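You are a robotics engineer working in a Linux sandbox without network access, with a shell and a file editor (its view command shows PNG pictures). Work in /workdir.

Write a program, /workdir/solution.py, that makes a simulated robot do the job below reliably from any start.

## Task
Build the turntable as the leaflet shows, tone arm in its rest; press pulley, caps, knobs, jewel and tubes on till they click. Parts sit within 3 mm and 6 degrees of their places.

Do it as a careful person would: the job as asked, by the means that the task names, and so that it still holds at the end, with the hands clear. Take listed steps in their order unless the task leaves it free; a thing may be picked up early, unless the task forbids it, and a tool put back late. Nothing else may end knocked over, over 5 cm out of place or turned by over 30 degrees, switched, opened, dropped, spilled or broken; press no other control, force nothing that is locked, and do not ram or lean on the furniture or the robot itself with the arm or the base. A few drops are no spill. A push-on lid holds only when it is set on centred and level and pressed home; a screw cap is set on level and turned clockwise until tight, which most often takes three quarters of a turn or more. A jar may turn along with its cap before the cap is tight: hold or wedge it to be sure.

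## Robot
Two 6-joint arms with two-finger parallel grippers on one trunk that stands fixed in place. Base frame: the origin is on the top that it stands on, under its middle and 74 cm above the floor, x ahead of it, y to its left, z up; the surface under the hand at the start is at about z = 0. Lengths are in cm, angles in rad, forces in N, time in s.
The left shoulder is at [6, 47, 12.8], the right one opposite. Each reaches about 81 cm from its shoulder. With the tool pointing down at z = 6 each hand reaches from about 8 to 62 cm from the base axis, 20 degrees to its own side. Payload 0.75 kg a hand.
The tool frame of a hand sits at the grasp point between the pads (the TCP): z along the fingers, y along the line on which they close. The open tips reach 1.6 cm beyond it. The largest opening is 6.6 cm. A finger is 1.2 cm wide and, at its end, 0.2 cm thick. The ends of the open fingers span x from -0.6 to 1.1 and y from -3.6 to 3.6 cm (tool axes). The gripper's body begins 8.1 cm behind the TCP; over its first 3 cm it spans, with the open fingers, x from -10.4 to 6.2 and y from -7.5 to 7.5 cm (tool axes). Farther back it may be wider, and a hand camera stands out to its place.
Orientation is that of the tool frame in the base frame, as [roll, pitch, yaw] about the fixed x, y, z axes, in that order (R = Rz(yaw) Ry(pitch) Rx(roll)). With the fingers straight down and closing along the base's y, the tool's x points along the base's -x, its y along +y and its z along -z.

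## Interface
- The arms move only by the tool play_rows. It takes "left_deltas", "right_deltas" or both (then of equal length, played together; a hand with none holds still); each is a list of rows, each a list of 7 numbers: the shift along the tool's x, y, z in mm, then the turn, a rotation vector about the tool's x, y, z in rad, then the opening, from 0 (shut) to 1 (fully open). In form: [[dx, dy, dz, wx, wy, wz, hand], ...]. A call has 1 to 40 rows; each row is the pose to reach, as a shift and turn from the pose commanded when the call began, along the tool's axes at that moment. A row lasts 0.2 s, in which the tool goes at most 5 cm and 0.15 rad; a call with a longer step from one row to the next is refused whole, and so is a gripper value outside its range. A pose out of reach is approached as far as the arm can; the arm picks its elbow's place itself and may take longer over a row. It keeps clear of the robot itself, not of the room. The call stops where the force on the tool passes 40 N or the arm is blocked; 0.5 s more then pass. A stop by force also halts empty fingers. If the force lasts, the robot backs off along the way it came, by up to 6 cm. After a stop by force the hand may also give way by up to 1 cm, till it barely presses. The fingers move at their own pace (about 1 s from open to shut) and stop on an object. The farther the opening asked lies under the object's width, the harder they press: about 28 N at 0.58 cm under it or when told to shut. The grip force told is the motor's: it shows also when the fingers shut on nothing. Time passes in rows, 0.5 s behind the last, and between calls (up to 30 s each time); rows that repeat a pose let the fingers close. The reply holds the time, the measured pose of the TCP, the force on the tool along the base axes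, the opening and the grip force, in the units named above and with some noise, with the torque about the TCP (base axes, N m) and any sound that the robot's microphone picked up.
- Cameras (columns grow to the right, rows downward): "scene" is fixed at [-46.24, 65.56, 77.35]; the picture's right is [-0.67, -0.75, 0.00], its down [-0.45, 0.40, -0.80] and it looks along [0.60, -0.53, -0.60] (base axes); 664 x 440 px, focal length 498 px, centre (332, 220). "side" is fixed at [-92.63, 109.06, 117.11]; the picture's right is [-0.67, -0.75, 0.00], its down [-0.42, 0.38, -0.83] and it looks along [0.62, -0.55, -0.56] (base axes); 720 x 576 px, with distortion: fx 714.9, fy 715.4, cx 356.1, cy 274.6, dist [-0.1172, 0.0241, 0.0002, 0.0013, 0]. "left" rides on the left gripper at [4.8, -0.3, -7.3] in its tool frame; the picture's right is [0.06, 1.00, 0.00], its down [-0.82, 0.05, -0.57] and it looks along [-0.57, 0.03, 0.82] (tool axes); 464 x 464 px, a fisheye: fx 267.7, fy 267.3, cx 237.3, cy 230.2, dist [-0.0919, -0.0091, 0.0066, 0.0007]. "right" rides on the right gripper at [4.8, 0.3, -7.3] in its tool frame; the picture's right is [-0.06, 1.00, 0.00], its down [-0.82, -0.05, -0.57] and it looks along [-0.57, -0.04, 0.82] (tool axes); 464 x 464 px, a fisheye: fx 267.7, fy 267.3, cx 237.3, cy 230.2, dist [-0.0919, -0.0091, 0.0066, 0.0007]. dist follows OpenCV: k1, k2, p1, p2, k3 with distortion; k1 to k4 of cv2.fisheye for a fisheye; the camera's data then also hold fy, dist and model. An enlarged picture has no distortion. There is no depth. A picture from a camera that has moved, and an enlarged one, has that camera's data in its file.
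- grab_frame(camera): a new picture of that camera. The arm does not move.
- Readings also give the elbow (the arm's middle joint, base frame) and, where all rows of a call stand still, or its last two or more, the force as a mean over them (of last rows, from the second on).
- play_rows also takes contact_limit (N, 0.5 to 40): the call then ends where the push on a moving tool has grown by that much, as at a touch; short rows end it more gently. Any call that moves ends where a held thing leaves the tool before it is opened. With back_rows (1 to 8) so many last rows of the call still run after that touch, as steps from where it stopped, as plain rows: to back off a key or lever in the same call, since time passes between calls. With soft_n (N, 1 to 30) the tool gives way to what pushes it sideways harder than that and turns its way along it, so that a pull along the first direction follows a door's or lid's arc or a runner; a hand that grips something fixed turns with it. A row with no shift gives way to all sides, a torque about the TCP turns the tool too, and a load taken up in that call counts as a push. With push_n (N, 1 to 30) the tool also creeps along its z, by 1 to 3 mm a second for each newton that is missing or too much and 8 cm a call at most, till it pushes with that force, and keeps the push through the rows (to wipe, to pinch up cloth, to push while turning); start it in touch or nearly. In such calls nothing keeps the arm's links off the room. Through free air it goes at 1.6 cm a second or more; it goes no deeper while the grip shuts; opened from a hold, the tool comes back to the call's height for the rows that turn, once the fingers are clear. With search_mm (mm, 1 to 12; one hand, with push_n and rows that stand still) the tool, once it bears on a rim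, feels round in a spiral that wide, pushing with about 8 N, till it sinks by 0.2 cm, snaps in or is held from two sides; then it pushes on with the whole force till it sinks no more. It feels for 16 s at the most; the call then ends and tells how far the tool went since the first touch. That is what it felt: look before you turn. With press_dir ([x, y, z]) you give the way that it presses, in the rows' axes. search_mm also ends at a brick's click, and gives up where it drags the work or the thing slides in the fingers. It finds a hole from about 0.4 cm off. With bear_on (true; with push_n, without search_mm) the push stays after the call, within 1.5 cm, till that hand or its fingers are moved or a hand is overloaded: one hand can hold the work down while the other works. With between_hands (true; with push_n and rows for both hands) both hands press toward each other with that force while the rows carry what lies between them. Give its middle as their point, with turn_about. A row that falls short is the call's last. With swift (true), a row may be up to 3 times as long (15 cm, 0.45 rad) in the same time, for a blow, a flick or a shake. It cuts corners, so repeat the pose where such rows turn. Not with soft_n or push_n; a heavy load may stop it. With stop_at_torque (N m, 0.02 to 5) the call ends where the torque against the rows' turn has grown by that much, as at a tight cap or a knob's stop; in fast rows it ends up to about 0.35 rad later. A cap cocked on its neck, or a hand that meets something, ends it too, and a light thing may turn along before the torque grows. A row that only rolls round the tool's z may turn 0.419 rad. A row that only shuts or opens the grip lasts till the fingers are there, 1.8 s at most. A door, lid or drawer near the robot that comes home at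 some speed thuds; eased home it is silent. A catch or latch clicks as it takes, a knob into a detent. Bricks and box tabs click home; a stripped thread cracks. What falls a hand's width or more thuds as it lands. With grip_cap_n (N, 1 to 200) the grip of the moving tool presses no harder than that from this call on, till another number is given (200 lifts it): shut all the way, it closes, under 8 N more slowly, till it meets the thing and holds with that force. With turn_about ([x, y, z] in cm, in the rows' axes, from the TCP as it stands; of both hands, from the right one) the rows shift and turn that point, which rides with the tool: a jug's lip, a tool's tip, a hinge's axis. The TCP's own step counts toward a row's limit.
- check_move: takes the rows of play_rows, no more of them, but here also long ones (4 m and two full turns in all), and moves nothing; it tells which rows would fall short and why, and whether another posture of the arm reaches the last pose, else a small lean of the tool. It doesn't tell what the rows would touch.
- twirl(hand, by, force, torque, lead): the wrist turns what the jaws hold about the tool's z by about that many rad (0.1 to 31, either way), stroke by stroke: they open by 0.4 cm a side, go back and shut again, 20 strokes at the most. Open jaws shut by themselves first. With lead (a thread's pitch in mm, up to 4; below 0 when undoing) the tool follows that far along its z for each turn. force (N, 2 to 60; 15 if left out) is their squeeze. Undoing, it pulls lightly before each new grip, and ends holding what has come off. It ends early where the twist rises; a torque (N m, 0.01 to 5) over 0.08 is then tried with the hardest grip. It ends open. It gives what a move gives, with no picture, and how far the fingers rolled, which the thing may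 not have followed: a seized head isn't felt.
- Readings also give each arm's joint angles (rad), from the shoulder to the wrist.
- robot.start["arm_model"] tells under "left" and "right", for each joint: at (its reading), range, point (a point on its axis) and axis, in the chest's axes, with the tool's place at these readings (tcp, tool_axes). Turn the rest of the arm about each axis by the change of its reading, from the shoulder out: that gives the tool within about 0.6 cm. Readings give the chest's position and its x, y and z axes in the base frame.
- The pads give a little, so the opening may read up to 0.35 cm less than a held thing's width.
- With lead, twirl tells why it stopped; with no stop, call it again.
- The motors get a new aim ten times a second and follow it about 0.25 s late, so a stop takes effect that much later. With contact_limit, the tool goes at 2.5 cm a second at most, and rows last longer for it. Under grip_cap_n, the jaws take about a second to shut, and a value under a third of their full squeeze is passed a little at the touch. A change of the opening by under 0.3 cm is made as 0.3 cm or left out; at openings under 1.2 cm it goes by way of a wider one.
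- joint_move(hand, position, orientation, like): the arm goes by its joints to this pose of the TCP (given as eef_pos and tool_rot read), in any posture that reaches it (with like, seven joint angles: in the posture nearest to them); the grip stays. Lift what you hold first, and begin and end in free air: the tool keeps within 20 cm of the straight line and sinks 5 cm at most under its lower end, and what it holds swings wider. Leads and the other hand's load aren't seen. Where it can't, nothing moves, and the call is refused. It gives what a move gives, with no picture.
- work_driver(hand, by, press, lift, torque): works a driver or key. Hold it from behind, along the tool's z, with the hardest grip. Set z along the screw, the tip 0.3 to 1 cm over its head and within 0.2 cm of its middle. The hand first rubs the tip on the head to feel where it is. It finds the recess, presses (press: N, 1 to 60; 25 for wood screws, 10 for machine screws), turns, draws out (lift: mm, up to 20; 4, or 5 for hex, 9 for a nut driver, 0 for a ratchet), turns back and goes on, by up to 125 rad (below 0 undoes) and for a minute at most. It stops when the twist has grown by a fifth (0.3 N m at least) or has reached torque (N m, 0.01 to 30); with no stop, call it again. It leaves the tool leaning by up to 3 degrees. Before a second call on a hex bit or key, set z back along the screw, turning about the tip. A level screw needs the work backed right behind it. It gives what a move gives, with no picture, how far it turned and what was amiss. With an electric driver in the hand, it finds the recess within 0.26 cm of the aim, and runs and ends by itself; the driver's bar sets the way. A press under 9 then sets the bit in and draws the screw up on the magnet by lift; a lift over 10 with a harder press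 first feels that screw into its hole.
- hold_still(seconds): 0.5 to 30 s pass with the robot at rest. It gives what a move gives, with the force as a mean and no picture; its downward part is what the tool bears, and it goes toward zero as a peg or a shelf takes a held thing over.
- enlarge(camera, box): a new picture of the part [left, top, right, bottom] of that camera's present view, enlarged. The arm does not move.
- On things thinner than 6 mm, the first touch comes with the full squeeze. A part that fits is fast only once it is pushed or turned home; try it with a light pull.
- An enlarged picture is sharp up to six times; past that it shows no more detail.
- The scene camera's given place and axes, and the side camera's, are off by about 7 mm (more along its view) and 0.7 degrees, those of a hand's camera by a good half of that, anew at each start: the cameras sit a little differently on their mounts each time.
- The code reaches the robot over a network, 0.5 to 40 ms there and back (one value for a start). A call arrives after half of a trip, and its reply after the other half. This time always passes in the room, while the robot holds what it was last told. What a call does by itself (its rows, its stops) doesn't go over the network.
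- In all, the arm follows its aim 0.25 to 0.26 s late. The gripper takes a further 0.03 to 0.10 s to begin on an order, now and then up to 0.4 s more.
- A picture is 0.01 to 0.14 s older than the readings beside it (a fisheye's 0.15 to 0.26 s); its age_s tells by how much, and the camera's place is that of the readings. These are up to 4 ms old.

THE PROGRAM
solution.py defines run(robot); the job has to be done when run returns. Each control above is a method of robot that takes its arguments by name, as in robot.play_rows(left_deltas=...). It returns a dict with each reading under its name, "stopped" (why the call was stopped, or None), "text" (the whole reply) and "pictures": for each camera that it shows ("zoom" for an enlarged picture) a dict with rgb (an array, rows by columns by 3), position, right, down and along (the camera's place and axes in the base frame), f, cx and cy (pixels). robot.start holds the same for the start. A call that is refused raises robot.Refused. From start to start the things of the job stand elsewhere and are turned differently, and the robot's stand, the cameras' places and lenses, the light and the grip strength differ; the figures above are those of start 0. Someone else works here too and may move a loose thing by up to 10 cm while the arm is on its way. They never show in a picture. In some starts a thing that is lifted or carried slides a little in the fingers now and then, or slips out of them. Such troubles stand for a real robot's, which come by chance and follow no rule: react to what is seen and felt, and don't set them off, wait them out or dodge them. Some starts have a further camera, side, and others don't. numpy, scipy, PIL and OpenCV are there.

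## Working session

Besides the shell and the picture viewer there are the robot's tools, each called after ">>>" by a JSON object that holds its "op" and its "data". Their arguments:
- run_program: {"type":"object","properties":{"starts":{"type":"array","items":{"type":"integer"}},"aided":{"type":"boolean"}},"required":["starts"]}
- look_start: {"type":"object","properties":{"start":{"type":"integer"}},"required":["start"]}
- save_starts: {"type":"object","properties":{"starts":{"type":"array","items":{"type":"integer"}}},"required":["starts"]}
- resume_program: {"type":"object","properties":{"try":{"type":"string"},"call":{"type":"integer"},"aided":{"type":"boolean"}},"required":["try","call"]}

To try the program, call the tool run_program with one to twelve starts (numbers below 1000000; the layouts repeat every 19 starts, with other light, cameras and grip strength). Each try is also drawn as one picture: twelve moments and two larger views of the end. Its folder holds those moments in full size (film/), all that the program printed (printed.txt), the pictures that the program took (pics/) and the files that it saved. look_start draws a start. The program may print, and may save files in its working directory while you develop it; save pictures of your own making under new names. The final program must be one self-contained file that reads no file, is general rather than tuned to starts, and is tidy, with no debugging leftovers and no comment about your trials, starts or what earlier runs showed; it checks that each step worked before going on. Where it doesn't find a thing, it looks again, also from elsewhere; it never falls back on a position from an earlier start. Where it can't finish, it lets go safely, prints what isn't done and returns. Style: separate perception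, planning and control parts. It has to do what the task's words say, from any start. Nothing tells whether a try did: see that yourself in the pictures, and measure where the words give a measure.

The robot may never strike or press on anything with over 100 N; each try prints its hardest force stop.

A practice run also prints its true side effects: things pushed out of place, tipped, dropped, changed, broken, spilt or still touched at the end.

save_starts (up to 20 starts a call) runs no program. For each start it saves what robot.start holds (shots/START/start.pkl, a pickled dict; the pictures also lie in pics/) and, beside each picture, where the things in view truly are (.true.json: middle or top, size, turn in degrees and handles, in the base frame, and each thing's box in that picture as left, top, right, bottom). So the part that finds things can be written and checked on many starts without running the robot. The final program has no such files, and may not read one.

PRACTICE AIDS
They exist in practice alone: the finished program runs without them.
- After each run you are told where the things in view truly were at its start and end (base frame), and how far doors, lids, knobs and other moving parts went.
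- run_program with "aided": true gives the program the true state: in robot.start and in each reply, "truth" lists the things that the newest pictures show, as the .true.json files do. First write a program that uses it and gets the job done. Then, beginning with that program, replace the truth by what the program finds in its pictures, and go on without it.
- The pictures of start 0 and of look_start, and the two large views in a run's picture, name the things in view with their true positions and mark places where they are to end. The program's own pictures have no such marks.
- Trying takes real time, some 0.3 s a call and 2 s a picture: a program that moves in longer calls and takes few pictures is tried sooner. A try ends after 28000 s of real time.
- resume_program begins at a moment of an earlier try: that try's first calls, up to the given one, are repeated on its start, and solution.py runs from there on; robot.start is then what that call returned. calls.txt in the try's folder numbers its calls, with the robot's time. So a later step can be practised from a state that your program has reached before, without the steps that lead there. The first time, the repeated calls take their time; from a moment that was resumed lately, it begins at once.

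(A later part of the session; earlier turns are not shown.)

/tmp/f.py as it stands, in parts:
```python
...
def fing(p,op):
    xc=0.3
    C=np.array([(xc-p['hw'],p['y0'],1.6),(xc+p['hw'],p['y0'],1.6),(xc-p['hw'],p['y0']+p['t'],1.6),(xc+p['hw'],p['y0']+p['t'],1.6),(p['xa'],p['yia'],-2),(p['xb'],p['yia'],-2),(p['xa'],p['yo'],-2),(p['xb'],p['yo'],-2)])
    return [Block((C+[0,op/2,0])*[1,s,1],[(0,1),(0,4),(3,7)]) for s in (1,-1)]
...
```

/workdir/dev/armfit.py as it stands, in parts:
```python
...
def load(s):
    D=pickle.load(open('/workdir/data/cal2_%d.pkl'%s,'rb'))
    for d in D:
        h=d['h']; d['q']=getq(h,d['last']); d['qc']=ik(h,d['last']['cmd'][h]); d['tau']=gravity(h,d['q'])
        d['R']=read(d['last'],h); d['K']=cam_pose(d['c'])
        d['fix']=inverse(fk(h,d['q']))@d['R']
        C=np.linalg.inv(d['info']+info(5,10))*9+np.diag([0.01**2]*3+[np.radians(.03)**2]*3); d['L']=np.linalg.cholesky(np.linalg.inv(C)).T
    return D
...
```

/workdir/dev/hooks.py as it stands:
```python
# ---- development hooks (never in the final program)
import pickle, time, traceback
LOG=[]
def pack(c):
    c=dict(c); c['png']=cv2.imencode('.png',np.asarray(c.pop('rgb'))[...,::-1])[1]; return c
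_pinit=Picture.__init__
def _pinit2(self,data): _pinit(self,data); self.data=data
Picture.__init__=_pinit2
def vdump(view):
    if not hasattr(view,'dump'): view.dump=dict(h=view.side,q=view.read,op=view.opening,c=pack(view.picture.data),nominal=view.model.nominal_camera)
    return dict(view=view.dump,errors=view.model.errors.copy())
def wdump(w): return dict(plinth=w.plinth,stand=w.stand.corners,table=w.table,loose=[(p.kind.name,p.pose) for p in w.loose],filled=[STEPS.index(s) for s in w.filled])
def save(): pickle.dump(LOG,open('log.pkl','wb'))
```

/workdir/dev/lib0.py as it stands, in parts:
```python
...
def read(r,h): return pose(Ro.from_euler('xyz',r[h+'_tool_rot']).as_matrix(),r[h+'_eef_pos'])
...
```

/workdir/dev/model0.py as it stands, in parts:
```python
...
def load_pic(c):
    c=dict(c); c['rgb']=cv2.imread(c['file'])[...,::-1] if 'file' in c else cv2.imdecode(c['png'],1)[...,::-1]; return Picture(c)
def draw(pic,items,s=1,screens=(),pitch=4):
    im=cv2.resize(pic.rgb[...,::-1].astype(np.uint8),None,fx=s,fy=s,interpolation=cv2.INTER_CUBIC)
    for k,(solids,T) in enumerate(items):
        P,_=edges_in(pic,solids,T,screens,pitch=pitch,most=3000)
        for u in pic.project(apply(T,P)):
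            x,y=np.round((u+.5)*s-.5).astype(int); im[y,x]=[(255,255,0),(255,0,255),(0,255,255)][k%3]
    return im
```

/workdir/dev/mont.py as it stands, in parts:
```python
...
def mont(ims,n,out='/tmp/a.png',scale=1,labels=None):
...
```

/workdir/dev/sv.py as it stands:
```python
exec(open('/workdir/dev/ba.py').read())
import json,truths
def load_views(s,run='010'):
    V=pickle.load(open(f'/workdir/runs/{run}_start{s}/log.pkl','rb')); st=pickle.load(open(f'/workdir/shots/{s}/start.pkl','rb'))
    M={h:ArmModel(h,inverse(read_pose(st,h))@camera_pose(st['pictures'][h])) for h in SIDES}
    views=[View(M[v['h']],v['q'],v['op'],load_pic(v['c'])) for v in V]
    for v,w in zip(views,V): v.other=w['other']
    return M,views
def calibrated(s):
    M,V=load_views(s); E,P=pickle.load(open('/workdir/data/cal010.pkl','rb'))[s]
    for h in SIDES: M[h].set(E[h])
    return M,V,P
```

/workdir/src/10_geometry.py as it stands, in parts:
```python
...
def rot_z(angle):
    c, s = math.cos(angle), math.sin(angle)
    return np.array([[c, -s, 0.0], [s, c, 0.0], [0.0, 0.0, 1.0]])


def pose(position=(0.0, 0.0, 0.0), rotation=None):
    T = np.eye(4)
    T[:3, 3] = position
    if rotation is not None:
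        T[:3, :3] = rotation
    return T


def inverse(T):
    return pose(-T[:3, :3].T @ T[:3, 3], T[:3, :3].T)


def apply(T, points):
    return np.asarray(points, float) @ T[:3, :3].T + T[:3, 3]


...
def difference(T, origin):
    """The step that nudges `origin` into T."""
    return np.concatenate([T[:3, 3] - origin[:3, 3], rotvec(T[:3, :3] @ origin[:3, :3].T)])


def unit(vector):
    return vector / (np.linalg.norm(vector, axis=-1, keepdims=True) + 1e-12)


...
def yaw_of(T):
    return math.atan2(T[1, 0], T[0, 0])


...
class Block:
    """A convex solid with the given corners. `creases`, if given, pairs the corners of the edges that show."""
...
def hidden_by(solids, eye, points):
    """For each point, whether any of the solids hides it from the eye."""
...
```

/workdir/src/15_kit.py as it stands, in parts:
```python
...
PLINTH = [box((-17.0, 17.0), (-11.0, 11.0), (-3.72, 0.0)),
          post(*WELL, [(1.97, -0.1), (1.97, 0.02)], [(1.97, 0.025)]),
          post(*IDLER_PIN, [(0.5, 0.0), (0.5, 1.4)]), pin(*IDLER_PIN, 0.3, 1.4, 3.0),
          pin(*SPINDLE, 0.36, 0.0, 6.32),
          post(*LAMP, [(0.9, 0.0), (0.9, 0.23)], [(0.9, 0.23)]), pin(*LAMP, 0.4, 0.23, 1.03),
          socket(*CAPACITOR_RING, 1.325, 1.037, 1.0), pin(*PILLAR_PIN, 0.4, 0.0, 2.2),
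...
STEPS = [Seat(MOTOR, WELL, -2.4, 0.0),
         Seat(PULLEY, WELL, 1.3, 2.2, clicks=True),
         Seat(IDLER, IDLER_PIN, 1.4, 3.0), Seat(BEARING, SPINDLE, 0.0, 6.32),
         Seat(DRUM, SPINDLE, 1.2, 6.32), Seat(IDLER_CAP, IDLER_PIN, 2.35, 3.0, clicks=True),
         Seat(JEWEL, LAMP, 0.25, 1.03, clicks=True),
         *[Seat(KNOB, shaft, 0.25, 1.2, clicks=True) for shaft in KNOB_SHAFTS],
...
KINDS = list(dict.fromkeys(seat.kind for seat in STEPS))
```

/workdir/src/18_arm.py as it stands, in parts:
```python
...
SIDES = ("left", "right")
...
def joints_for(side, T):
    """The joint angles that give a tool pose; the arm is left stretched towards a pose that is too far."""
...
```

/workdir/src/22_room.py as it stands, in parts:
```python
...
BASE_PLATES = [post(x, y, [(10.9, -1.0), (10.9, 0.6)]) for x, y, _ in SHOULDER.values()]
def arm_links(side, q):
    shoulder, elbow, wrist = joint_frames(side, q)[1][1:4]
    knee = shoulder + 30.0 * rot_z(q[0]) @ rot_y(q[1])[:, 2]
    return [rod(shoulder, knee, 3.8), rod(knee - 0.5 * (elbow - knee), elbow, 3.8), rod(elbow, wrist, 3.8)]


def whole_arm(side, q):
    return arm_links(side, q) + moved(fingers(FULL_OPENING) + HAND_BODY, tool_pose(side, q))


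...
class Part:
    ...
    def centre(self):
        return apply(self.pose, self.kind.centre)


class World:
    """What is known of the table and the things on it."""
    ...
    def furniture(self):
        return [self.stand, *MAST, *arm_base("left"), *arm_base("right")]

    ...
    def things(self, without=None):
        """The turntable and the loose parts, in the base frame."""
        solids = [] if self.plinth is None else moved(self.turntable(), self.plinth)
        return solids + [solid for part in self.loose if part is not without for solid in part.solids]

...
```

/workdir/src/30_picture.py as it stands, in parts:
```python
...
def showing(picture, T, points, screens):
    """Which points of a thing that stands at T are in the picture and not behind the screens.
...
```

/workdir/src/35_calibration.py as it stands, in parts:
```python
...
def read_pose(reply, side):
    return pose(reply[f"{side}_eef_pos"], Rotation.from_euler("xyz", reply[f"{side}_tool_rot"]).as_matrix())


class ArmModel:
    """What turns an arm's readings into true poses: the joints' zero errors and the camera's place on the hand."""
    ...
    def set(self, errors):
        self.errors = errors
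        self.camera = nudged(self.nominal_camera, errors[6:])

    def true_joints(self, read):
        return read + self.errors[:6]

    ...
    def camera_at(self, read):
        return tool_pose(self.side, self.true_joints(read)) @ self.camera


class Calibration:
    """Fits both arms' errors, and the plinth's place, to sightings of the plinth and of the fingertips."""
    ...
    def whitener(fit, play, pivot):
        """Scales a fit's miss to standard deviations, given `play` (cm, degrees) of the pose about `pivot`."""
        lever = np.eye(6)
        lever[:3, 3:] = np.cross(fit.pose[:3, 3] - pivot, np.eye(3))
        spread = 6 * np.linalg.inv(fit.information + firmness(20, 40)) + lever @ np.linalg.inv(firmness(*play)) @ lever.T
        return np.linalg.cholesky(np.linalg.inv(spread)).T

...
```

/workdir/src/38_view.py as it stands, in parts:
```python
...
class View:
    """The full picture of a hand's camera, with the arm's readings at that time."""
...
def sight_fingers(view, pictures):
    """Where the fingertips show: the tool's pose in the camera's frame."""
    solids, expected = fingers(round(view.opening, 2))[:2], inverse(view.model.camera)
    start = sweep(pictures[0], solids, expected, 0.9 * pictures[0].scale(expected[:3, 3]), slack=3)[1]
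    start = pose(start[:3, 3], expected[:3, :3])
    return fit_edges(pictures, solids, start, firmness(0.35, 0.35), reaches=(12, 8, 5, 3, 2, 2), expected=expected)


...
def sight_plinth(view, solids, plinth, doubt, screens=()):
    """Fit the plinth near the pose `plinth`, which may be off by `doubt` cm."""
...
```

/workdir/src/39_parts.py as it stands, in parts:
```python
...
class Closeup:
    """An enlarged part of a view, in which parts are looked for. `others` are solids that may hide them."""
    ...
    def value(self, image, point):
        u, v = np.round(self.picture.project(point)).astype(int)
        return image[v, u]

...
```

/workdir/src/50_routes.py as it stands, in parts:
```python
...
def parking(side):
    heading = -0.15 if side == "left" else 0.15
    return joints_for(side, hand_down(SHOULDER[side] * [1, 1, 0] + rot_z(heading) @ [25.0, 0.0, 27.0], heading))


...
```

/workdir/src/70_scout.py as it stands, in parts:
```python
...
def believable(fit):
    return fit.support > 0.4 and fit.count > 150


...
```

>>> {"op": "run_program", "data": {"starts": [2,4,5,6]}}

```text
start 2: the program ran to its end; ended at 269 s after 91 calls; force stops 0; side effects: none; picture: runs/011_start2/film.png
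truly, at the start (base frame, cm): turntable plinth middle [31.1, -3.8, 5.5], turned -91.0 degrees; motor middle [16.2, 38.2, 2.3], turned 115.0 degrees; idler wheel middle [30.5, 29.4, 0.5], turned 177.0 degrees; thrust bearing middle [17.0, 27.1, 0.6], turned 73.0 degrees; drive drum middle [29.9, 49.8, 1.3], turned -73.0 degrees; platter middle [44.4, 30.3, 1.9], turned -6.0 degrees; counterweight middle [13.4, -3.9, 0.7], turned -110.0 degrees; arm rest middle [33.7, -53.2, 2.9], turned -1.0 degrees; arm pillar middle [19.6, -28.1, 2.9], turned 175.0 degrees; capacitor middle [22.5, -34.9, 1.9], turned -19.0 degrees; tone arm middle [34.2, -24.4, 1.6], turned -91.0 degrees; motor pulley middle [31.7, -38.0, 0.7], turned -148.0 degrees; idler cap middle [36.3, -44.9, 0.6], turned -105.0 degrees; spindle cap middle [37.7, -40.7, 0.7], turned 90.0 degrees; lamp jewel middle [30.2, -46.5, 0.7], turned -111.0 degrees; plain knob middle [38.2, -31.0, 0.9], turned 41.0 degrees
truly, at the end (base frame, cm): turntable plinth middle [31.1, -3.8, 5.5], turned -91.0 degrees; motor middle [16.2, 38.2, 2.3], turned 115.0 degrees; idler wheel middle [30.5, 29.4, 0.5], turned 177.0 degrees; thrust bearing middle [17.0, 27.1, 0.6], turned 73.0 degrees; drive drum middle [29.9, 49.8, 1.3], turned -73.0 degrees; platter middle [44.4, 30.3, 1.9], turned -6.0 degrees; counterweight middle [13.4, -3.9, 0.7], turned -110.0 degrees; arm rest middle [33.7, -53.2, 2.9], turned -1.0 degrees; arm pillar middle [19.6, -28.1, 2.9], turned 175.0 degrees; capacitor middle [22.5, -34.9, 1.9], turned -19.0 degrees; tone arm middle [34.2, -24.4, 1.6], turned -91.0 degrees; motor pulley middle [31.7, -38.0, 0.7], turned -148.0 degrees; idler cap middle [36.3, -44.9, 0.6], turned -105.0 degrees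; spindle cap middle [37.7, -40.7, 0.7], turned 90.0 degrees; lamp jewel middle [30.2, -46.5, 0.7], turned -111.0 degrees; plain knob middle [38.2, -31.0, 0.9], turned 41.0 degrees
cal 11 65 s; survey [12] 27 146 s; missing []

start 4: the program ran to its end; ended at 189 s after 70 calls; force stops 0; side effects: none; picture: runs/011_start4/film.png
truly, at the start (base frame, cm): turntable plinth middle [32.3, 10.2, 5.5], turned -91.0 degrees; motor middle [19.8, 53.1, 2.3], turned 27.0 degrees; idler wheel middle [16.9, 30.5, 0.5], turned 99.0 degrees; thrust bearing middle [16.5, 60.0, 0.6], turned -35.0 degrees; drive drum middle [27.1, 42.6, 1.3], turned -82.0 degrees; platter middle [48.2, 42.0, 1.9], turned 177.0 degrees; counterweight middle [14.1, -2.9, 0.7], turned -59.0 degrees; arm rest middle [44.5, -18.7, 2.9], turned 179.0 degrees; arm pillar middle [9.8, -24.6, 2.9], turned -119.0 degrees; capacitor middle [14.6, -33.2, 1.9], turned -84.0 degrees; tone arm middle [32.7, -18.3, 1.6], turned 56.0 degrees; motor pulley middle [37.2, -33.5, 0.7], turned -163.0 degrees; idler cap middle [16.2, -20.5, 0.6], turned -30.0 degrees; spindle cap middle [13.0, -16.1, 0.7], turned 111.0 degrees; lamp jewel middle [23.7, -48.3, 0.7], turned -19.0 degrees; plain knob middle [48.9, -13.1, 0.9], turned -180.0 degrees
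truly, at the end (base frame, cm): turntable plinth middle [32.3, 10.2, 5.5], turned -91.0 degrees; motor middle [19.8, 53.1, 2.3], turned 27.0 degrees; idler wheel middle [16.9, 30.5, 0.5], turned 99.0 degrees; thrust bearing middle [16.5, 60.0, 0.6], turned -35.0 degrees; drive drum middle [27.1, 42.6, 1.3], turned -82.0 degrees; platter middle [48.2, 42.0, 1.9], turned 177.0 degrees; counterweight middle [14.1, -2.9, 0.7], turned -59.0 degrees; arm rest middle [44.5, -18.7, 2.9], turned 179.0 degrees; arm pillar middle [9.8, -24.6, 2.9], turned -119.0 degrees; capacitor middle [14.6, -33.2, 1.9], turned -84.0 degrees; tone arm middle [32.7, -18.3, 1.6], turned 56.0 degrees; motor pulley middle [37.2, -33.5, 0.7], turned -163.0 degrees; idler cap middle [16.2, -20.5, 0.6], turned -30.0 degrees; spindle cap middle [13.0, -16.1, 0.7], turned 111.0 degrees; lamp jewel middle [23.7, -48.3, 0.7], turned -19.0 degrees; plain knob middle [48.9, -13.1, 0.9], turned -180.0 degrees
cal 11 64 s; survey [5] 24 89 s; missing []

start 5: the program ran to its end; ended at 281 s after 113 calls; force stops 0; side effects: none; picture: runs/011_start5/film.png
truly, at the start (base frame, cm): turntable plinth middle [31.7, -4.7, 5.5], turned -160.0 degrees; motor middle [8.3, 34.5, 2.3], turned -125.0 degrees; idler wheel middle [27.0, 43.7, 0.5], turned -177.0 degrees; thrust bearing middle [15.7, 22.9, 0.6], turned -32.0 degrees; drive drum middle [42.2, 45.4, 1.3], turned 101.0 degrees; platter middle [34.7, 26.2, 1.9], turned -82.0 degrees; counterweight middle [33.5, -43.6, 0.7], turned -118.0 degrees; arm rest middle [26.4, -49.7, 2.9], turned 9.0 degrees; arm pillar middle [27.7, -56.2, 2.9], turned -79.0 degrees; capacitor middle [33.0, -32.3, 1.9], turned 84.0 degrees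; tone arm middle [33.5, -23.8, 1.6], turned -90.0 degrees; motor pulley middle [20.8, -43.2, 0.7], turned -142.0 degrees; idler cap middle [21.8, -54.8, 0.6], turned -118.0 degrees; spindle cap middle [31.3, -27.7, 0.7], turned -153.0 degrees; lamp jewel middle [40.8, -41.5, 0.7], turned 120.0 degrees; plain knob middle [45.7, -32.6, 0.9], turned -56.0 degrees
truly, at the end (base frame, cm): turntable plinth middle [31.7, -4.7, 5.5], turned -160.0 degrees; motor middle [8.3, 34.5, 2.3], turned -125.0 degrees; idler wheel middle [27.0, 43.7, 0.5], turned -177.0 degrees; thrust bearing middle [15.7, 22.9, 0.6], turned -32.0 degrees; drive drum middle [42.2, 45.4, 1.3], turned 101.0 degrees; platter middle [34.7, 26.2, 1.9], turned -82.0 degrees; counterweight middle [33.5, -43.6, 0.7], turned -118.0 degrees; arm rest middle [26.4, -49.7, 2.9], turned 9.0 degrees; arm pillar middle [27.7, -56.2, 2.9], turned -79.0 degrees; capacitor middle [33.0, -32.3, 1.9], turned 84.0 degrees; tone arm middle [33.5, -23.8, 1.6], turned -90.0 degrees; motor pulley middle [20.8, -43.2, 0.7], turned -142.0 degrees; idler cap middle [21.8, -54.8, 0.6], turned -118.0 degrees; spindle cap middle [31.3, -27.7, 0.7], turned -153.0 degrees; lamp jewel middle [40.8, -41.5, 0.7], turned 120.0 degrees; plain knob middle [45.7, -32.6, 0.9], turned -56.0 degrees
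enough
cal 11 67 s; survey [13] 48 185 s; missing ['tube', 'tube']

start 6: the program ran to its end; ended at 280 s after 105 calls; force stops 0; side effects: none; picture: runs/011_start6/film.png
truly, at the start (base frame, cm): turntable plinth middle [27.7, 1.6, 5.5], turned -90.0 degrees; motor middle [43.7, 4.3, 2.3], turned -121.0 degrees; idler wheel middle [45.0, 21.0, 0.5], turned -161.0 degrees; thrust bearing middle [12.7, 17.6, 0.6], turned 155.0 degrees; drive drum middle [20.2, 45.6, 1.3], turned 72.0 degrees; platter middle [51.9, 36.8, 1.9], turned -78.0 degrees; counterweight middle [22.3, -29.3, 0.7], turned 117.0 degrees; arm rest middle [23.3, -55.6, 2.9], turned -122.0 degrees; arm pillar middle [35.4, -59.1, 2.9], turned 58.0 degrees; capacitor middle [46.6, -31.2, 1.9], turned 40.0 degrees; tone arm middle [22.4, -19.5, 1.6], turned -92.0 degrees; motor pulley middle [24.8, -34.2, 0.7], turned 94.0 degrees; spindle cap middle [27.1, -25.7, 0.7], turned -121.0 degrees; lamp jewel middle [23.1, -49.6, 0.7], turned 137.0 degrees; plain knob middle [34.7, -27.3, 0.9], turned -105.0 degrees; plain knob middle [22.5, -38.0, 0.9], turned 14.0 degrees
truly, at the end (base frame, cm): turntable plinth middle [27.7, 1.6, 5.5], turned -90.0 degrees; motor middle [43.7, 4.3, 2.3], turned -121.0 degrees; idler wheel middle [45.0, 21.0, 0.5], turned -161.0 degrees; thrust bearing middle [12.7, 17.6, 0.6], turned 155.0 degrees; drive drum middle [20.2, 45.6, 1.3], turned 72.0 degrees; platter middle [51.9, 36.8, 1.9], turned -78.0 degrees; counterweight middle [22.3, -29.3, 0.7], turned 117.0 degrees; arm rest middle [23.3, -55.6, 2.9], turned -122.0 degrees; arm pillar middle [35.4, -59.1, 2.9], turned 58.0 degrees; capacitor middle [46.6, -31.2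, 1.9], turned 40.0 degrees; tone arm middle [22.4, -19.5, 1.6], turned -92.0 degrees; motor pulley middle [24.8, -34.2, 0.7], turned 94.0 degrees; idler cap middle [44.4, -53.2, 0.6], turned -165.0 degrees; spindle cap middle [27.1, -25.7, 0.7], turned -121.0 degrees; lamp jewel middle [23.1, -49.6, 0.7], turned 137.0 degrees; plain knob middle [34.7, -27.3, 0.9], turned -105.0 degrees
cal 11 70 s; survey [12] 40 164 s; missing []
```

```bash
cd /workdir; cat > dev/rl.py <<'E'
exec(open('/workdir/dev/sv.py').read())
KN={k.name:k for k in KINDS}
def load_log(run,s): return pickle.load(open(f'/workdir/runs/{run:03d}_start{s}/log.pkl','rb'))
def mkworld(d):
    W=World(); W.plinth=d['plinth']; W.stand=Block(d['stand']); W.table=d['table']; W.loose=[Part(KN[n],p) for n,p in d['loose']]; W.filled=[STEPS[i] for i in d['filled']]; return W
_vc={}
def mkview(l):
    d=l['view']
    if id(d) not in _vc:
        m=ArmModel(d['h'],d['nominal']); _vc[id(d)]=(d,View(m,d['q'],d['op'],load_pic(d['c'])))
    v=_vc[id(d)][1]; v.model.set(l['errors']); return v
def scenery(v,W,without=None):
    o=SIDES[v.side=='left']; return W.furniture()+BASE_PLATES+W.things(without)+whole_arm(o,parking(o))+arm_links(v.side,v.model.true_joints(v.read))[:2]
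def mkclose(l):
    v=mkview(l); W=mkworld(l['world']); return Closeup(v,load_pic(l['zoom']),scenery(v,W)),W
def tdist(s,name,c):
    L=[np.array(t['centre'])-c for t in truths.load(s%19) if name in t['name']]
    return min(L,key=np.linalg.norm) if L else None
E
cat > /tmp/t.py <<'E'
exec(open('/workdir/dev/rl.py').read())
ims=[];lab=[]
for s in (2,5):
    L=load_log(11,s); W=mkworld(L[-1]['world'])
    print(s,' '.join('%s%s'%(p.kind.name[:9],'' if d is None else np.round(d[:2],1)) for p in W.loose for d in [tdist(s,p.kind.name,p.centre)]))
    for l in L:
        if l['what']!='rec': continue
        c,W=mkclose(l); o=sorted(l['out'],key=lambda o:-(0.5*o[2]+0.2*o[4]))
        if o:
            n,T,e,col,g=o[0]; im=draw(c.picture,[(KN[n].solids,inverse(c.camera)@T)],screens=c.screens,pitch=1); lab.append('%s %.2f %.2f'%(n[-6:],e,g))
        else: im=c.picture.rgb[...,::-1].astype(np.uint8); lab.append('-')
        ims.append(im)
    print(np.mean([l['t'] for l in L if l['what']=='rec']))
mont(ims,11,scale=0.36,labels=lab)
E
python3 /tmp/t.py
```

```text
2 counterwe[-0.5 -0.1] tube tube arm pilla[-0.4  0. ] knob[33.  -6.4] thrust be[-0.7  0.1] knob[-0.6  0.1] idler whe[-0.5  0.2] tone arm[-0.5  0. ] capacitor[-0.5  0.1] drive dru[-0.3 -0. ] platter[-0.3  0.1] motor[-0.3 -0.1] idler cap[-0.4 -0.1] lamp jewe[-0.4 -0. ] spindle c[-0.4 -0.1] knob[-5.2  8.1] motor pul[-0.5 -0.1] tube arm rest[-0.4 -0.1]
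0.8880089300650137
5 thrust be[-0.2 -0. ] platter[-0.3  0.3] spindle c[0.7 0.4] motor pul[0.7 0.1] capacitor[0.5 0.3] idler cap[0.9 0.1] lamp jewe[0.6 0.4] arm pilla[0.9 0.3] knob[0.4 0.5] knob[-5.2 14.9] knob[-5.4 -4.4] idler whe[-0.8  0.1] motor[-0.4 -0.2] counterwe[0.7 0.4] arm rest[0.9 0.3] tone arm[0.5 0.5] drive dru[-0.8  0.4] tube
0.8951958864927292
```

View /tmp/a.png

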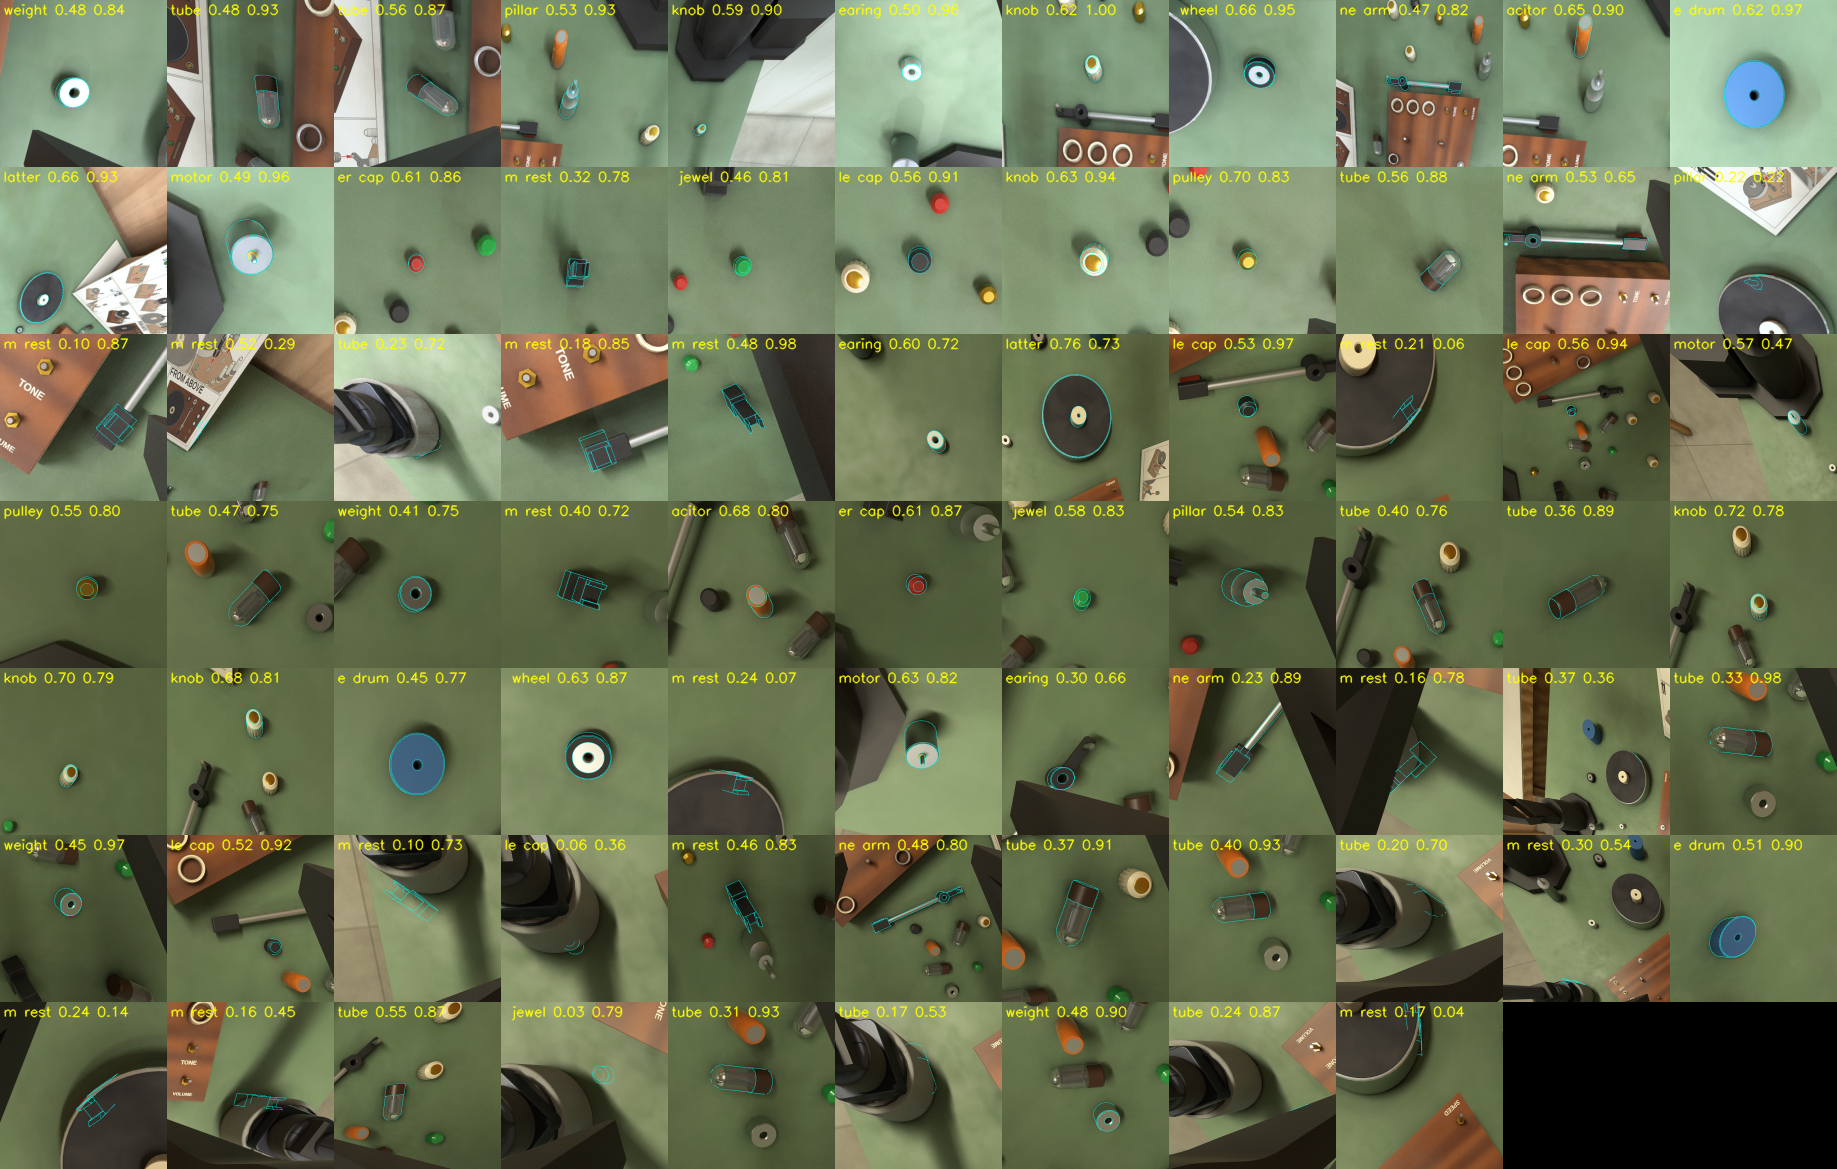

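```bash
cd /workdir; cat > /tmp/t.py <<'E'
exec(open('/workdir/dev/rl.py').read())
for s in range(19):
    st=pickle.load(open(f'/workdir/shots/{s}/start.pkl','rb'))
    d=[]
    for h in SIDES:
        q=joints_for(h,read_pose(st,h)); j=np.array(st[h+'_joint angles'])[[0,1,3,4,5,6]]; f=-1 if h=='left' else 1
        d.append(np.abs(np.degrees(q-j*[f,1,1,f,1,f])).max().round(2))
    print(s,st['chest position'],st['chest axes'][0],d,st['arm_model']['left']['joints'][0]['point'] if 'joints' in st['arm_model']['left'] else '')
for s in (2,4,5,6):
    L=load_log(11,s); print(s)
    for h in SIDES:
        l=[l for l in L if l['what']=='cal' and l['view']['h']==h]; print(h,np.degrees(l[-1]['errors'][:6]).round(2),l[-1]['errors'][6:9].round(2),np.degrees(l[-1]['errors'][9:]).round(2))
        print(np.degrees([x['view']['q'] for x in l]).round()[:, :].tolist())
    P=L[-1]['world']['plinth']; print(P[:3,3],np.degrees(yaw_of(P)))
E
python3 /tmp/t.py
```

```text
0 [-0.01, 0.0, 12.8] [1.0, 0.0, 0.0] [np.float64(0.07), np.float64(0.23)] 
1 [-0.01, 0.0, 12.81] [1.0, -0.0004, 0.0] [np.float64(0.14), np.float64(0.13)] 
2 [0.01, -0.01, 12.82] [1.0, 0.0, 0.0] [np.float64(0.18), np.float64(0.06)] 
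3 [0.02, 0.01, 12.81] [1.0, -0.0004, 0.0] [np.float64(0.1), np.float64(0.12)] 
4 [-0.01, -0.0, 12.78] [1.0, 0.0, 0.0] [np.float64(0.18), np.float64(0.08)] 
5 [-0.0, 0.0, 12.79] [1.0, -0.0004, 0.0] [np.float64(0.1), np.float64(0.09)] 
6 [0.01, 0.0, 12.79] [1.0, -0.0004, 0.0] [np.float64(0.14), np.float64(0.05)] 
7 [0.01, 0.0, 12.82] [1.0, -0.0004, 0.0] [np.float64(0.1), np.float64(0.08)] 
8 [0.0, -0.0, 12.79] [1.0, -0.0004, 0.0] [np.float64(0.32), np.float64(0.11)] 
9 [0.01, 0.0, 12.8] [1.0, 0.0, 0.0] [np.float64(0.09), np.float64(0.11)] 
10 [-0.0, 0.0, 12.8] [1.0, -0.0004, 0.0] [np.float64(0.11), np.float64(0.11)] 
11 [0.01, -0.02, 12.8] [1.0, -0.0004, 0.0] [np.float64(0.12), np.float64(0.11)] 
12 [-0.0, -0.01, 12.79] [1.0, -0.0004, 0.0] [np.float64(0.15), np.float64(0.18)] 
13 [-0.02, -0.02, 12.8] [1.0, 0.0, 0.0] [np.float64(0.09), np.float64(0.06)] 
14 [0.0, 0.02, 12.8] [1.0, -0.0004, 0.0] [np.float64(0.06), np.float64(0.12)] 
15 [-0.01, -0.01, 12.81] [1.0, -0.0004, 0.0] [np.float64(0.1), np.float64(0.11)] 
16 [-0.0, -0.0, 12.8] [1.0, -0.0004, 0.0] [np.float64(0.07), np.float64(0.12)] 
17 [-0.01, 0.0, 12.79] [1.0, -0.0004, 0.0] [np.float64(0.08), np.float64(0.05)] 
18 [0.0, -0.0, 12.8] [1.0, -0.0004, 0.0] [np.float64(0.26), np.float64(0.12)] 
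2
left [-0.21 -0.49  0.31  0.68 -1.17 -0.66] [ 0.75 -0.06 -0.39] [-0.41  0.22  0.22]
[[-65.0, -9.0, 81.0, -0.0, 84.0, 1.0], [-63.0, -6.0, 118.0, -2.0, 22.0, 2.0], [-63.0, 34.0, 40.0, -1.0, 96.0, 0.0], [-63.0, 13.0, 80.0, -1.0, 66.0, -149.0], [-65.0, 13.0, 79.0, -0.0, 66.0, 150.0], [-63.0, -7.0, 121.0, -1.0, 20.0, -149.0]]
right [-0.59 -0.04 -0.35  1.57 -0.75  0.98] [ 0.4   0.4  -0.66] [ 0.1   0.32 -0.02]
[[59.0, -8.0, 88.0, 0.0, 77.0, -1.0], [60.0, 32.0, 44.0, -1.0, 105.0, -150.0], [60.0, 30.0, 46.0, -2.0, 105.0, 149.0], [59.0, -2.0, 99.0, -1.0, 61.0, 148.0], [61.0, -1.0, 98.0, -2.0, 61.0, -150.0]]
[31.566 -3.744  4.567] -90.92971781151142
4
left [ 0.32 -0.14  0.03 -0.82 -0.32  0.84] [-0.6  -0.05  0.46] [-0.17  0.29  0.06]
[[-65.0, -8.0, 81.0, -0.0, 84.0, 1.0], [-53.0, -10.0, 106.0, -0.0, 61.0, 1.0], [-54.0, 26.0, 32.0, 1.0, 122.0, -76.0], [-55.0, 16.0, 68.0, 1.0, 96.0, 148.0], [-54.0, 1.0, 71.0, 1.0, 97.0, -152.0], [-53.0, -0.0, 73.0, 1.0, 96.0, -1.0]]
right [ 0.56 -0.09 -0.25 -1.27 -0.36 -1.94] [-0.07  0.01 -0.17] [-0.65  0.23  0.07]
[[65.0, -1.0, 89.0, 1.0, 58.0, -1.0], [65.0, 22.0, 47.0, 0.0, 88.0, -148.0], [65.0, 21.0, 50.0, 1.0, 87.0, 152.0], [64.0, 2.0, 111.0, 3.0, 21.0, 150.0], [66.0, 3.0, 111.0, -1.0, 21.0, -146.0]]
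[32.384 10.179  4.603] -91.4077740195528
5
left [-1.91  0.14 -0.34  2.63 -1.81  2.6 ] [0.15 0.01 0.05] [-0.41  0.02  0.1 ]
[[-65.0, -9.0, 81.0, -0.0, 84.0, 1.0], [-61.0, -6.0, 118.0, -4.0, 23.0, -1.0], [-62.0, 34.0, 40.0, -3.0, 96.0, -3.0], [-61.0, 11.0, 82.0, -3.0, 66.0, -152.0], [-63.0, 12.0, 81.0, -2.0, 66.0, 146.0], [-61.0, -8.0, 123.0, -4.0, 20.0, -151.0]]
right [-0.49  0.1  -0.15 -0.55  2.44  0.94] [-0.01 -0.13  0.52] [-0.01 -0.35  0.06]
[[57.0, -10.0, 113.0, 0.0, 42.0, -1.0], [58.0, 40.0, 28.0, 0.0, 110.0, -1.0], [59.0, 13.0, 74.0, 0.0, 79.0, -150.0], [58.0, 12.0, 76.0, 1.0, 78.0, 149.0], [59.0, 33.0, 41.0, 1.0, 103.0, -150.0]]
[31.503 -4.951  4.603] -161.46270941701047
6
left [ 0.04 -0.2  -0.05  0.1  -0.07  1.04] [ 0.29  0.25 -0.62] [ 0.01  0.2  -0.06]
[[-65.0, -8.0, 81.0, -0.0, 84.0, 1.0], [-63.0, -9.0, 112.0, -2.0, 43.0, 0.0], [-64.0, 40.0, 29.0, 0.0, 111.0, -0.0], [-65.0, 14.0, 73.0, -0.0, 81.0, 148.0], [-64.0, 13.0, 74.0, -0.0, 81.0, -151.0], [-65.0, 35.0, 38.0, -0.0, 108.0, 148.0]]
right [-0.46 -0.39  0.26  0.82  0.05 -0.83] [ 0.18  0.3  -0.58] [-0.32  0.28  0.07]
[[65.0, -5.0, 108.0, 0.0, 43.0, -1.0], [66.0, 25.0, 36.0, -1.0, 107.0, -149.0], [67.0, 24.0, 38.0, -1.0, 106.0, 151.0], [66.0, 0.0, 78.0, -1.0, 79.0, -149.0], [67.0, -1.0, 79.0, -1.0, 79.0, 152.0]]
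[27.861  1.66   4.579] -89.87197253547824
```

```bash
cd /workdir; cat > /tmp/t.py <<'E'
exec(open('/workdir/dev/rl.py').read())
for s in (2,5,6,4):
    L=load_log(11,s); Wend=mkworld(L[-1]['world']); TP=[t for t in truths.load(s) if 'plinth' in t['name']][0]
    M={}; obs=[]; fing={}
    for l in L:
        if l['what'] in('cal','survey'):
            v=mkview(l); h=v.side; M[h]=ArmModel(h,v.model.nominal_camera); v.model.set([x for x in L if x['what']=='cal' and x['view']['h']==h][-1]['errors'] if l['what']=='cal' else l['errors'])
            f=sight_plinth(v,PLINTH,Wend.plinth,2.0)
            if believable(f): obs.append(('p',h,v.read,f.pose,Calibration.whitener(f,(0.07,0.15),inverse(v.model.camera)[:3,3])))
            if h not in fing: fing[h]=sight_fingers(v,[v.picture])
        if l['what']=='rec' and l['out']:
            n,T,e,c,g=max(l['out'],key=lambda o:0.5*o[2]+0.2*o[4]); v=mkview(l); c=apply(T,KN[n].centre); d=tdist(s,n,c)
            if e>0.45 and d is not None and np.linalg.norm(d)<1.5: obs.append(('o',v.side,v.read,unit(apply(inverse(v.camera),c)),np.r_[(c+d)[:2],KN[n].centre[2]]))
    for base in (0,1):
        def res(x):
            for i,h in enumerate(SIDES): M[h].set(x[12*i:12*i+12]*Calibration.SPREAD)
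            B={h:pose(base*x[28+3*i:31+3*i]) for i,h in enumerate(SIDES)}
            P=pose(np.r_[TP['centre'][:2],4.6]+0.03*x[24:27],rot_z(np.radians(TP['yaw']+0.3*x[27]))); r=[x]
            for k,h,q,a,b in obs:
                K=inverse(B[h]@M[h].camera_at(q))
                r.append(b@difference(a,K@P) if k=='p' else (apply(K,b)-a*np.linalg.norm(apply(K,b)))/0.1)
            for h,f in fing.items(): r.append(Calibration.whitener(f,(0.03,0.1),f.pose[:3,3])@difference(f.pose,inverse(M[h].camera)))
            return np.concatenate(r)
        r=least_squares(res,np.zeros(34),loss='soft_l1',f_scale=2.5); res(r.x)
        print(s,base,len(obs),round(r.cost),[np.r_[np.degrees(M[h].errors[:6]),M[h].errors[6:9]].round(1).tolist() for h in SIDES],r.x[28:].round(2),round(r.x[27],1))
E
python3 /tmp/t.py
```

```text
2 0 36 29 [[-0.7, -0.4, 0.3, 0.8, -1.0, -1.0, 1.0, 0.1, -0.5], [0.0, -0.3, -0.2, 1.3, -0.3, 1.5, 0.4, 0.4, -0.7]] [0. 0. 0. 0. 0. 0.] 0.3
2 1 36 14 [[-0.3, -0.0, 0.1, 0.7, -1.3, -0.6, 1.0, 0.1, -0.5], [-0.5, 0.0, -0.4, 1.5, -0.7, 1.0, 0.4, 0.4, -0.7]] [-0.41  0.01  0.18 -0.43 -0.12 -0.  ] 0.4
5 0 43 84 [[-1.7, -0.2, -0.3, 2.8, -1.3, 2.0, 0.2, 0.0, 0.1], [-0.6, 0.7, -0.7, -0.3, 2.3, -0.1, 0.0, -0.1, 0.5]] [0. 0. 0. 0. 0. 0.] -2.1
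5 1 43 17 [[-0.8, 0.1, -0.4, 2.6, -1.8, 2.7, 0.2, 0.0, 0.0], [0.1, 0.1, -0.1, -0.4, 2.4, 0.5, -0.0, -0.1, 0.6]] [-0.78 -0.25 -0.11  0.7  -0.03 -0.03] -1.5
6 0 33 13 [[-0.2, -0.3, 0.1, 0.2, -0.1, 0.6, 0.3, 0.3, -0.6], [-0.3, -0.5, 0.4, 0.8, -0.0, -0.9, 0.2, 0.3, -0.6]] [0. 0. 0. 0. 0. 0.] 1.1
6 1 33 11 [[-0.1, -0.2, 0.1, 0.2, -0.2, 0.7, 0.3, 0.3, -0.6], [-0.3, -0.4, 0.3, 0.8, 0.1, -0.9, 0.2, 0.3, -0.6]] [-0.15 -0.01  0.1   0.04 -0.12 -0.02] 1.1
4 0 29 12 [[0.1, -0.1, 0.1, -0.7, -0.3, 0.7, -0.6, -0.1, 0.5], [0.7, -0.1, -0.3, -1.3, -0.2, -1.9, -0.1, 0.0, -0.2]] [0. 0. 0. 0. 0. 0.] -1.2
4 1 29 10 [[0.2, -0.1, 0.1, -0.8, -0.4, 0.8, -0.6, -0.1, 0.5], [0.4, -0.1, -0.3, -1.3, -0.3, -2.2, -0.1, 0.0, -0.2]] [-0.05  0.05  0.06 -0.29  0.08 -0.06] -1.3
```

```bash
cd /workdir
cat > dev/paints.py <<'E'
exec(open('/workdir/dev/rl.py').read())
import collections,sys
D=collections.defaultdict(list)
for run,s in eval(sys.argv[1]):
    for l in load_log(run,s):
        if l['what']!='rec' or not l['out']: continue
        n,T,e,c,g=max(l['out'],key=lambda o:0.5*o[2]+0.2*o[4]); k=KN[n]; d=tdist(s,n,apply(T,k.centre))
        if g<0.7 or not (e>0.3 and d is not None and np.linalg.norm(d)<1.5 or n=='tube' and e>0.3 or n=='knob' and e>0.55): continue
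        c,W=mkclose(l); T=inverse(c.camera)@T
        for i,(name,pts) in enumerate(k.paint):
            m=~hidden_by(k.solids,inverse(T)[:3,3],pts)&showing(c.picture,T,pts,c.screens)
            for p in pts[m]: D[(name,n,i)].append(c.value(c.hues,apply(T,p)))
for k in sorted(D):
    a=np.array(D[k]); lo,md,hi=np.percentile(a,[10,50,90],axis=0); print(k,len(a),md.round(2),lo.round(2),hi.round(2))
E
python3 dev/paints.py "[(11,s) for s in (2,4,5,6)]"
```

```text
('black', 'arm rest', 0) 50 [ 0.11  0.12 -0.61] [ 0.07  0.05 -1.05] [ 0.17  0.16 -0.49]
('black', 'arm rest', 1) 50 [ 0.07  0.13 -0.81] [ 0.05  0.08 -0.95] [ 0.11  0.19 -0.65]
('black', 'arm rest', 2) 70 [ 0.15  0.18 -0.85] [ 0.12  0.15 -1.26] [ 0.17  0.23 -0.54]
('black', 'arm rest', 3) 32 [ 0.1   0.1  -1.17] [ 0.07  0.06 -1.45] [ 0.18  0.2  -0.96]
('black', 'arm rest', 4) 28 [ 0.17  0.24 -0.98] [ 0.15  0.23 -1.44] [ 0.22  0.27 -0.83]
('black', 'arm rest', 5) 23 [ 0.16  0.17 -1.16] [ 0.14  0.11 -1.43] [ 0.21  0.25 -0.93]
('black', 'arm rest', 6) 29 [ 0.16  0.23 -0.93] [ 0.15  0.19 -1.24] [ 0.19  0.26 -0.71]
('black', 'idler wheel', 1) 104 [ 0.17  0.19 -0.74] [ 0.16  0.17 -0.93] [ 0.2   0.23 -0.65]
('black', 'spindle cap', 0) 60 [ 0.18  0.23 -0.87] [ 0.15  0.19 -0.92] [ 0.2   0.24 -0.46]
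('black', 'spindle cap', 1) 78 [ 0.15  0.17 -0.85] [ 0.07  0.05 -1.16] [ 0.21  0.26 -0.43]
('black', 'tone arm', 0) 70 [ 0.16  0.24 -0.73] [ 0.15  0.21 -0.9 ] [ 0.19  0.25 -0.63]
('black', 'tone arm', 1) 25 [ 0.17  0.24 -0.76] [ 0.16  0.23 -0.98] [ 0.19  0.26 -0.69]
('black', 'tone arm', 3) 50 [ 0.16  0.22 -0.75] [ 0.14  0.21 -0.8 ] [ 0.19  0.24 -0.68]
('blue', 'drive drum', 0) 90 [-0.25  0.53 -0.22] [-0.28  0.42 -0.37] [-0.08  0.62  0.22]
('blue', 'drive drum', 1) 195 [-0.25  0.54 -0.23] [-0.28  0.42 -0.36] [-0.07  0.62  0.21]
('brass', 'knob', 0) 120 [ 0.44 -0.92 -0.37] [ 0.35 -1.18 -0.85] [ 0.57 -0.79 -0.05]
('brass', 'motor', 2) 80 [ 0.4  -0.58 -0.45] [ 0.28 -0.79 -0.66] [ 0.47 -0.18  0.22]
('brass', 'motor pulley', 0) 40 [ 0.36 -0.89 -0.43] [ 0.25 -0.98 -0.69] [ 0.43 -0.62  0.1 ]
('brass', 'motor pulley', 1) 40 [ 0.33 -0.91 -0.72] [ 0.19 -1.22 -0.93] [ 0.51 -0.26  0.12]
('brown', 'tube', 0) 201 [ 0.37  0.01 -0.81] [ 0.09 -0.08 -1.11] [ 0.47  0.08 -0.46]
('brown', 'tube', 1) 201 [ 0.36  0.01 -0.84] [ 0.09 -0.07 -1.09] [ 0.48  0.08 -0.44]
('cream', 'knob', 1) 216 [0.21 0.09 0.41] [0.14 0.02 0.06] [0.24 0.15 0.6 ]
('cream', 'knob', 2) 129 [0.18 0.05 0.04] [ 0.13 -0.04 -0.43] [0.21 0.09 0.27]
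('cream', 'platter', 0) 84 [0.2  0.1  0.43] [0.18 0.08 0.27] [0.21 0.21 0.76]
('cream', 'thrust bearing', 1) 42 [ 0.09  0.02 -0.38] [ 0.06 -0.06 -0.86] [ 0.14  0.07 -0.05]
('glass', 'tube', 2) 202 [ 0.09  0.13 -0.38] [ 0.03  0.03 -0.6 ] [ 0.16  0.22 -0.06]
('glass', 'tube', 3) 202 [ 0.1   0.13 -0.39] [ 0.02  0.03 -0.56] [ 0.16  0.22 -0.01]
('green', 'lamp jewel', 0) 40 [-0.87 -0.47 -0.44] [-0.99 -0.55 -0.49] [-0.7  -0.39 -0.38]
('green', 'lamp jewel', 1) 44 [-0.79 -0.5  -0.53] [-0.99 -0.55 -0.83] [-0.65 -0.37 -0.33]
('mirror', 'counterweight', 1) 66 [-0.03 -0.02 -0.55] [-0.06 -0.07 -0.78] [ 0.    0.02 -0.38]
('orange', 'capacitor', 1) 56 [ 0.63 -0.3  -0.02] [ 0.48 -0.48 -0.3 ] [ 0.74 -0.17  0.17]
('orange', 'capacitor', 2) 40 [ 0.65 -0.55 -0.35] [ 0.38 -0.67 -0.84] [ 0.76 -0.16  0.03]
('orange', 'capacitor', 3) 40 [ 0.51 -0.31 -0.45] [ 0.4  -0.58 -0.85] [ 0.73 -0.18 -0.03]
('red', 'idler cap', 0) 30 [ 1.14  0.11 -0.38] [ 1.12  0.07 -0.52] [ 1.23  0.12 -0.23]
('red', 'idler cap', 1) 30 [ 1.17  0.03 -0.59] [ 1.04 -0.03 -0.9 ] [ 1.3   0.16 -0.21]
('slate', 'platter', 1) 248 [ 0.18  0.25 -0.84] [ 0.17  0.22 -1.04] [ 0.2   0.28 -0.38]
('slate', 'platter', 2) 572 [ 0.18  0.25 -0.75] [ 0.17  0.22 -0.88] [ 0.2   0.28 -0.29]
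('steel', 'arm pillar', 0) 36 [0.13 0.22 0.16] [0.12 0.2  0.07] [0.15 0.24 0.54]
('steel', 'arm pillar', 1) 40 [0.13 0.18 0.16] [0.11 0.17 0.02] [0.15 0.2  0.54]
('steel', 'counterweight', 0) 84 [0.16 0.17 0.02] [ 0.12  0.15 -0.37] [0.21 0.21 0.46]
('steel', 'idler wheel', 0) 56 [0.14 0.24 0.49] [0.11 0.22 0.11] [0.19 0.25 0.62]
('steel', 'motor', 0) 209 [ 0.19  0.22 -0.1 ] [ 0.11  0.2  -0.2 ] [0.22 0.24 0.42]
('steel', 'motor', 1) 114 [ 0.18  0.22 -0.13] [ 0.11  0.2  -0.26] [0.21 0.25 0.49]
('steel', 'tone arm', 2) 180 [0.13 0.21 0.18] [ 0.11  0.18 -0.06] [0.17 0.23 0.29]
('white', 'capacitor', 0) 40 [0.14 0.22 0.24] [0.11 0.2  0.08] [0.22 0.23 0.49]
('white', 'thrust bearing', 0) 52 [0.11 0.18 0.29] [0.05 0.15 0.24] [0.16 0.25 0.33]
```

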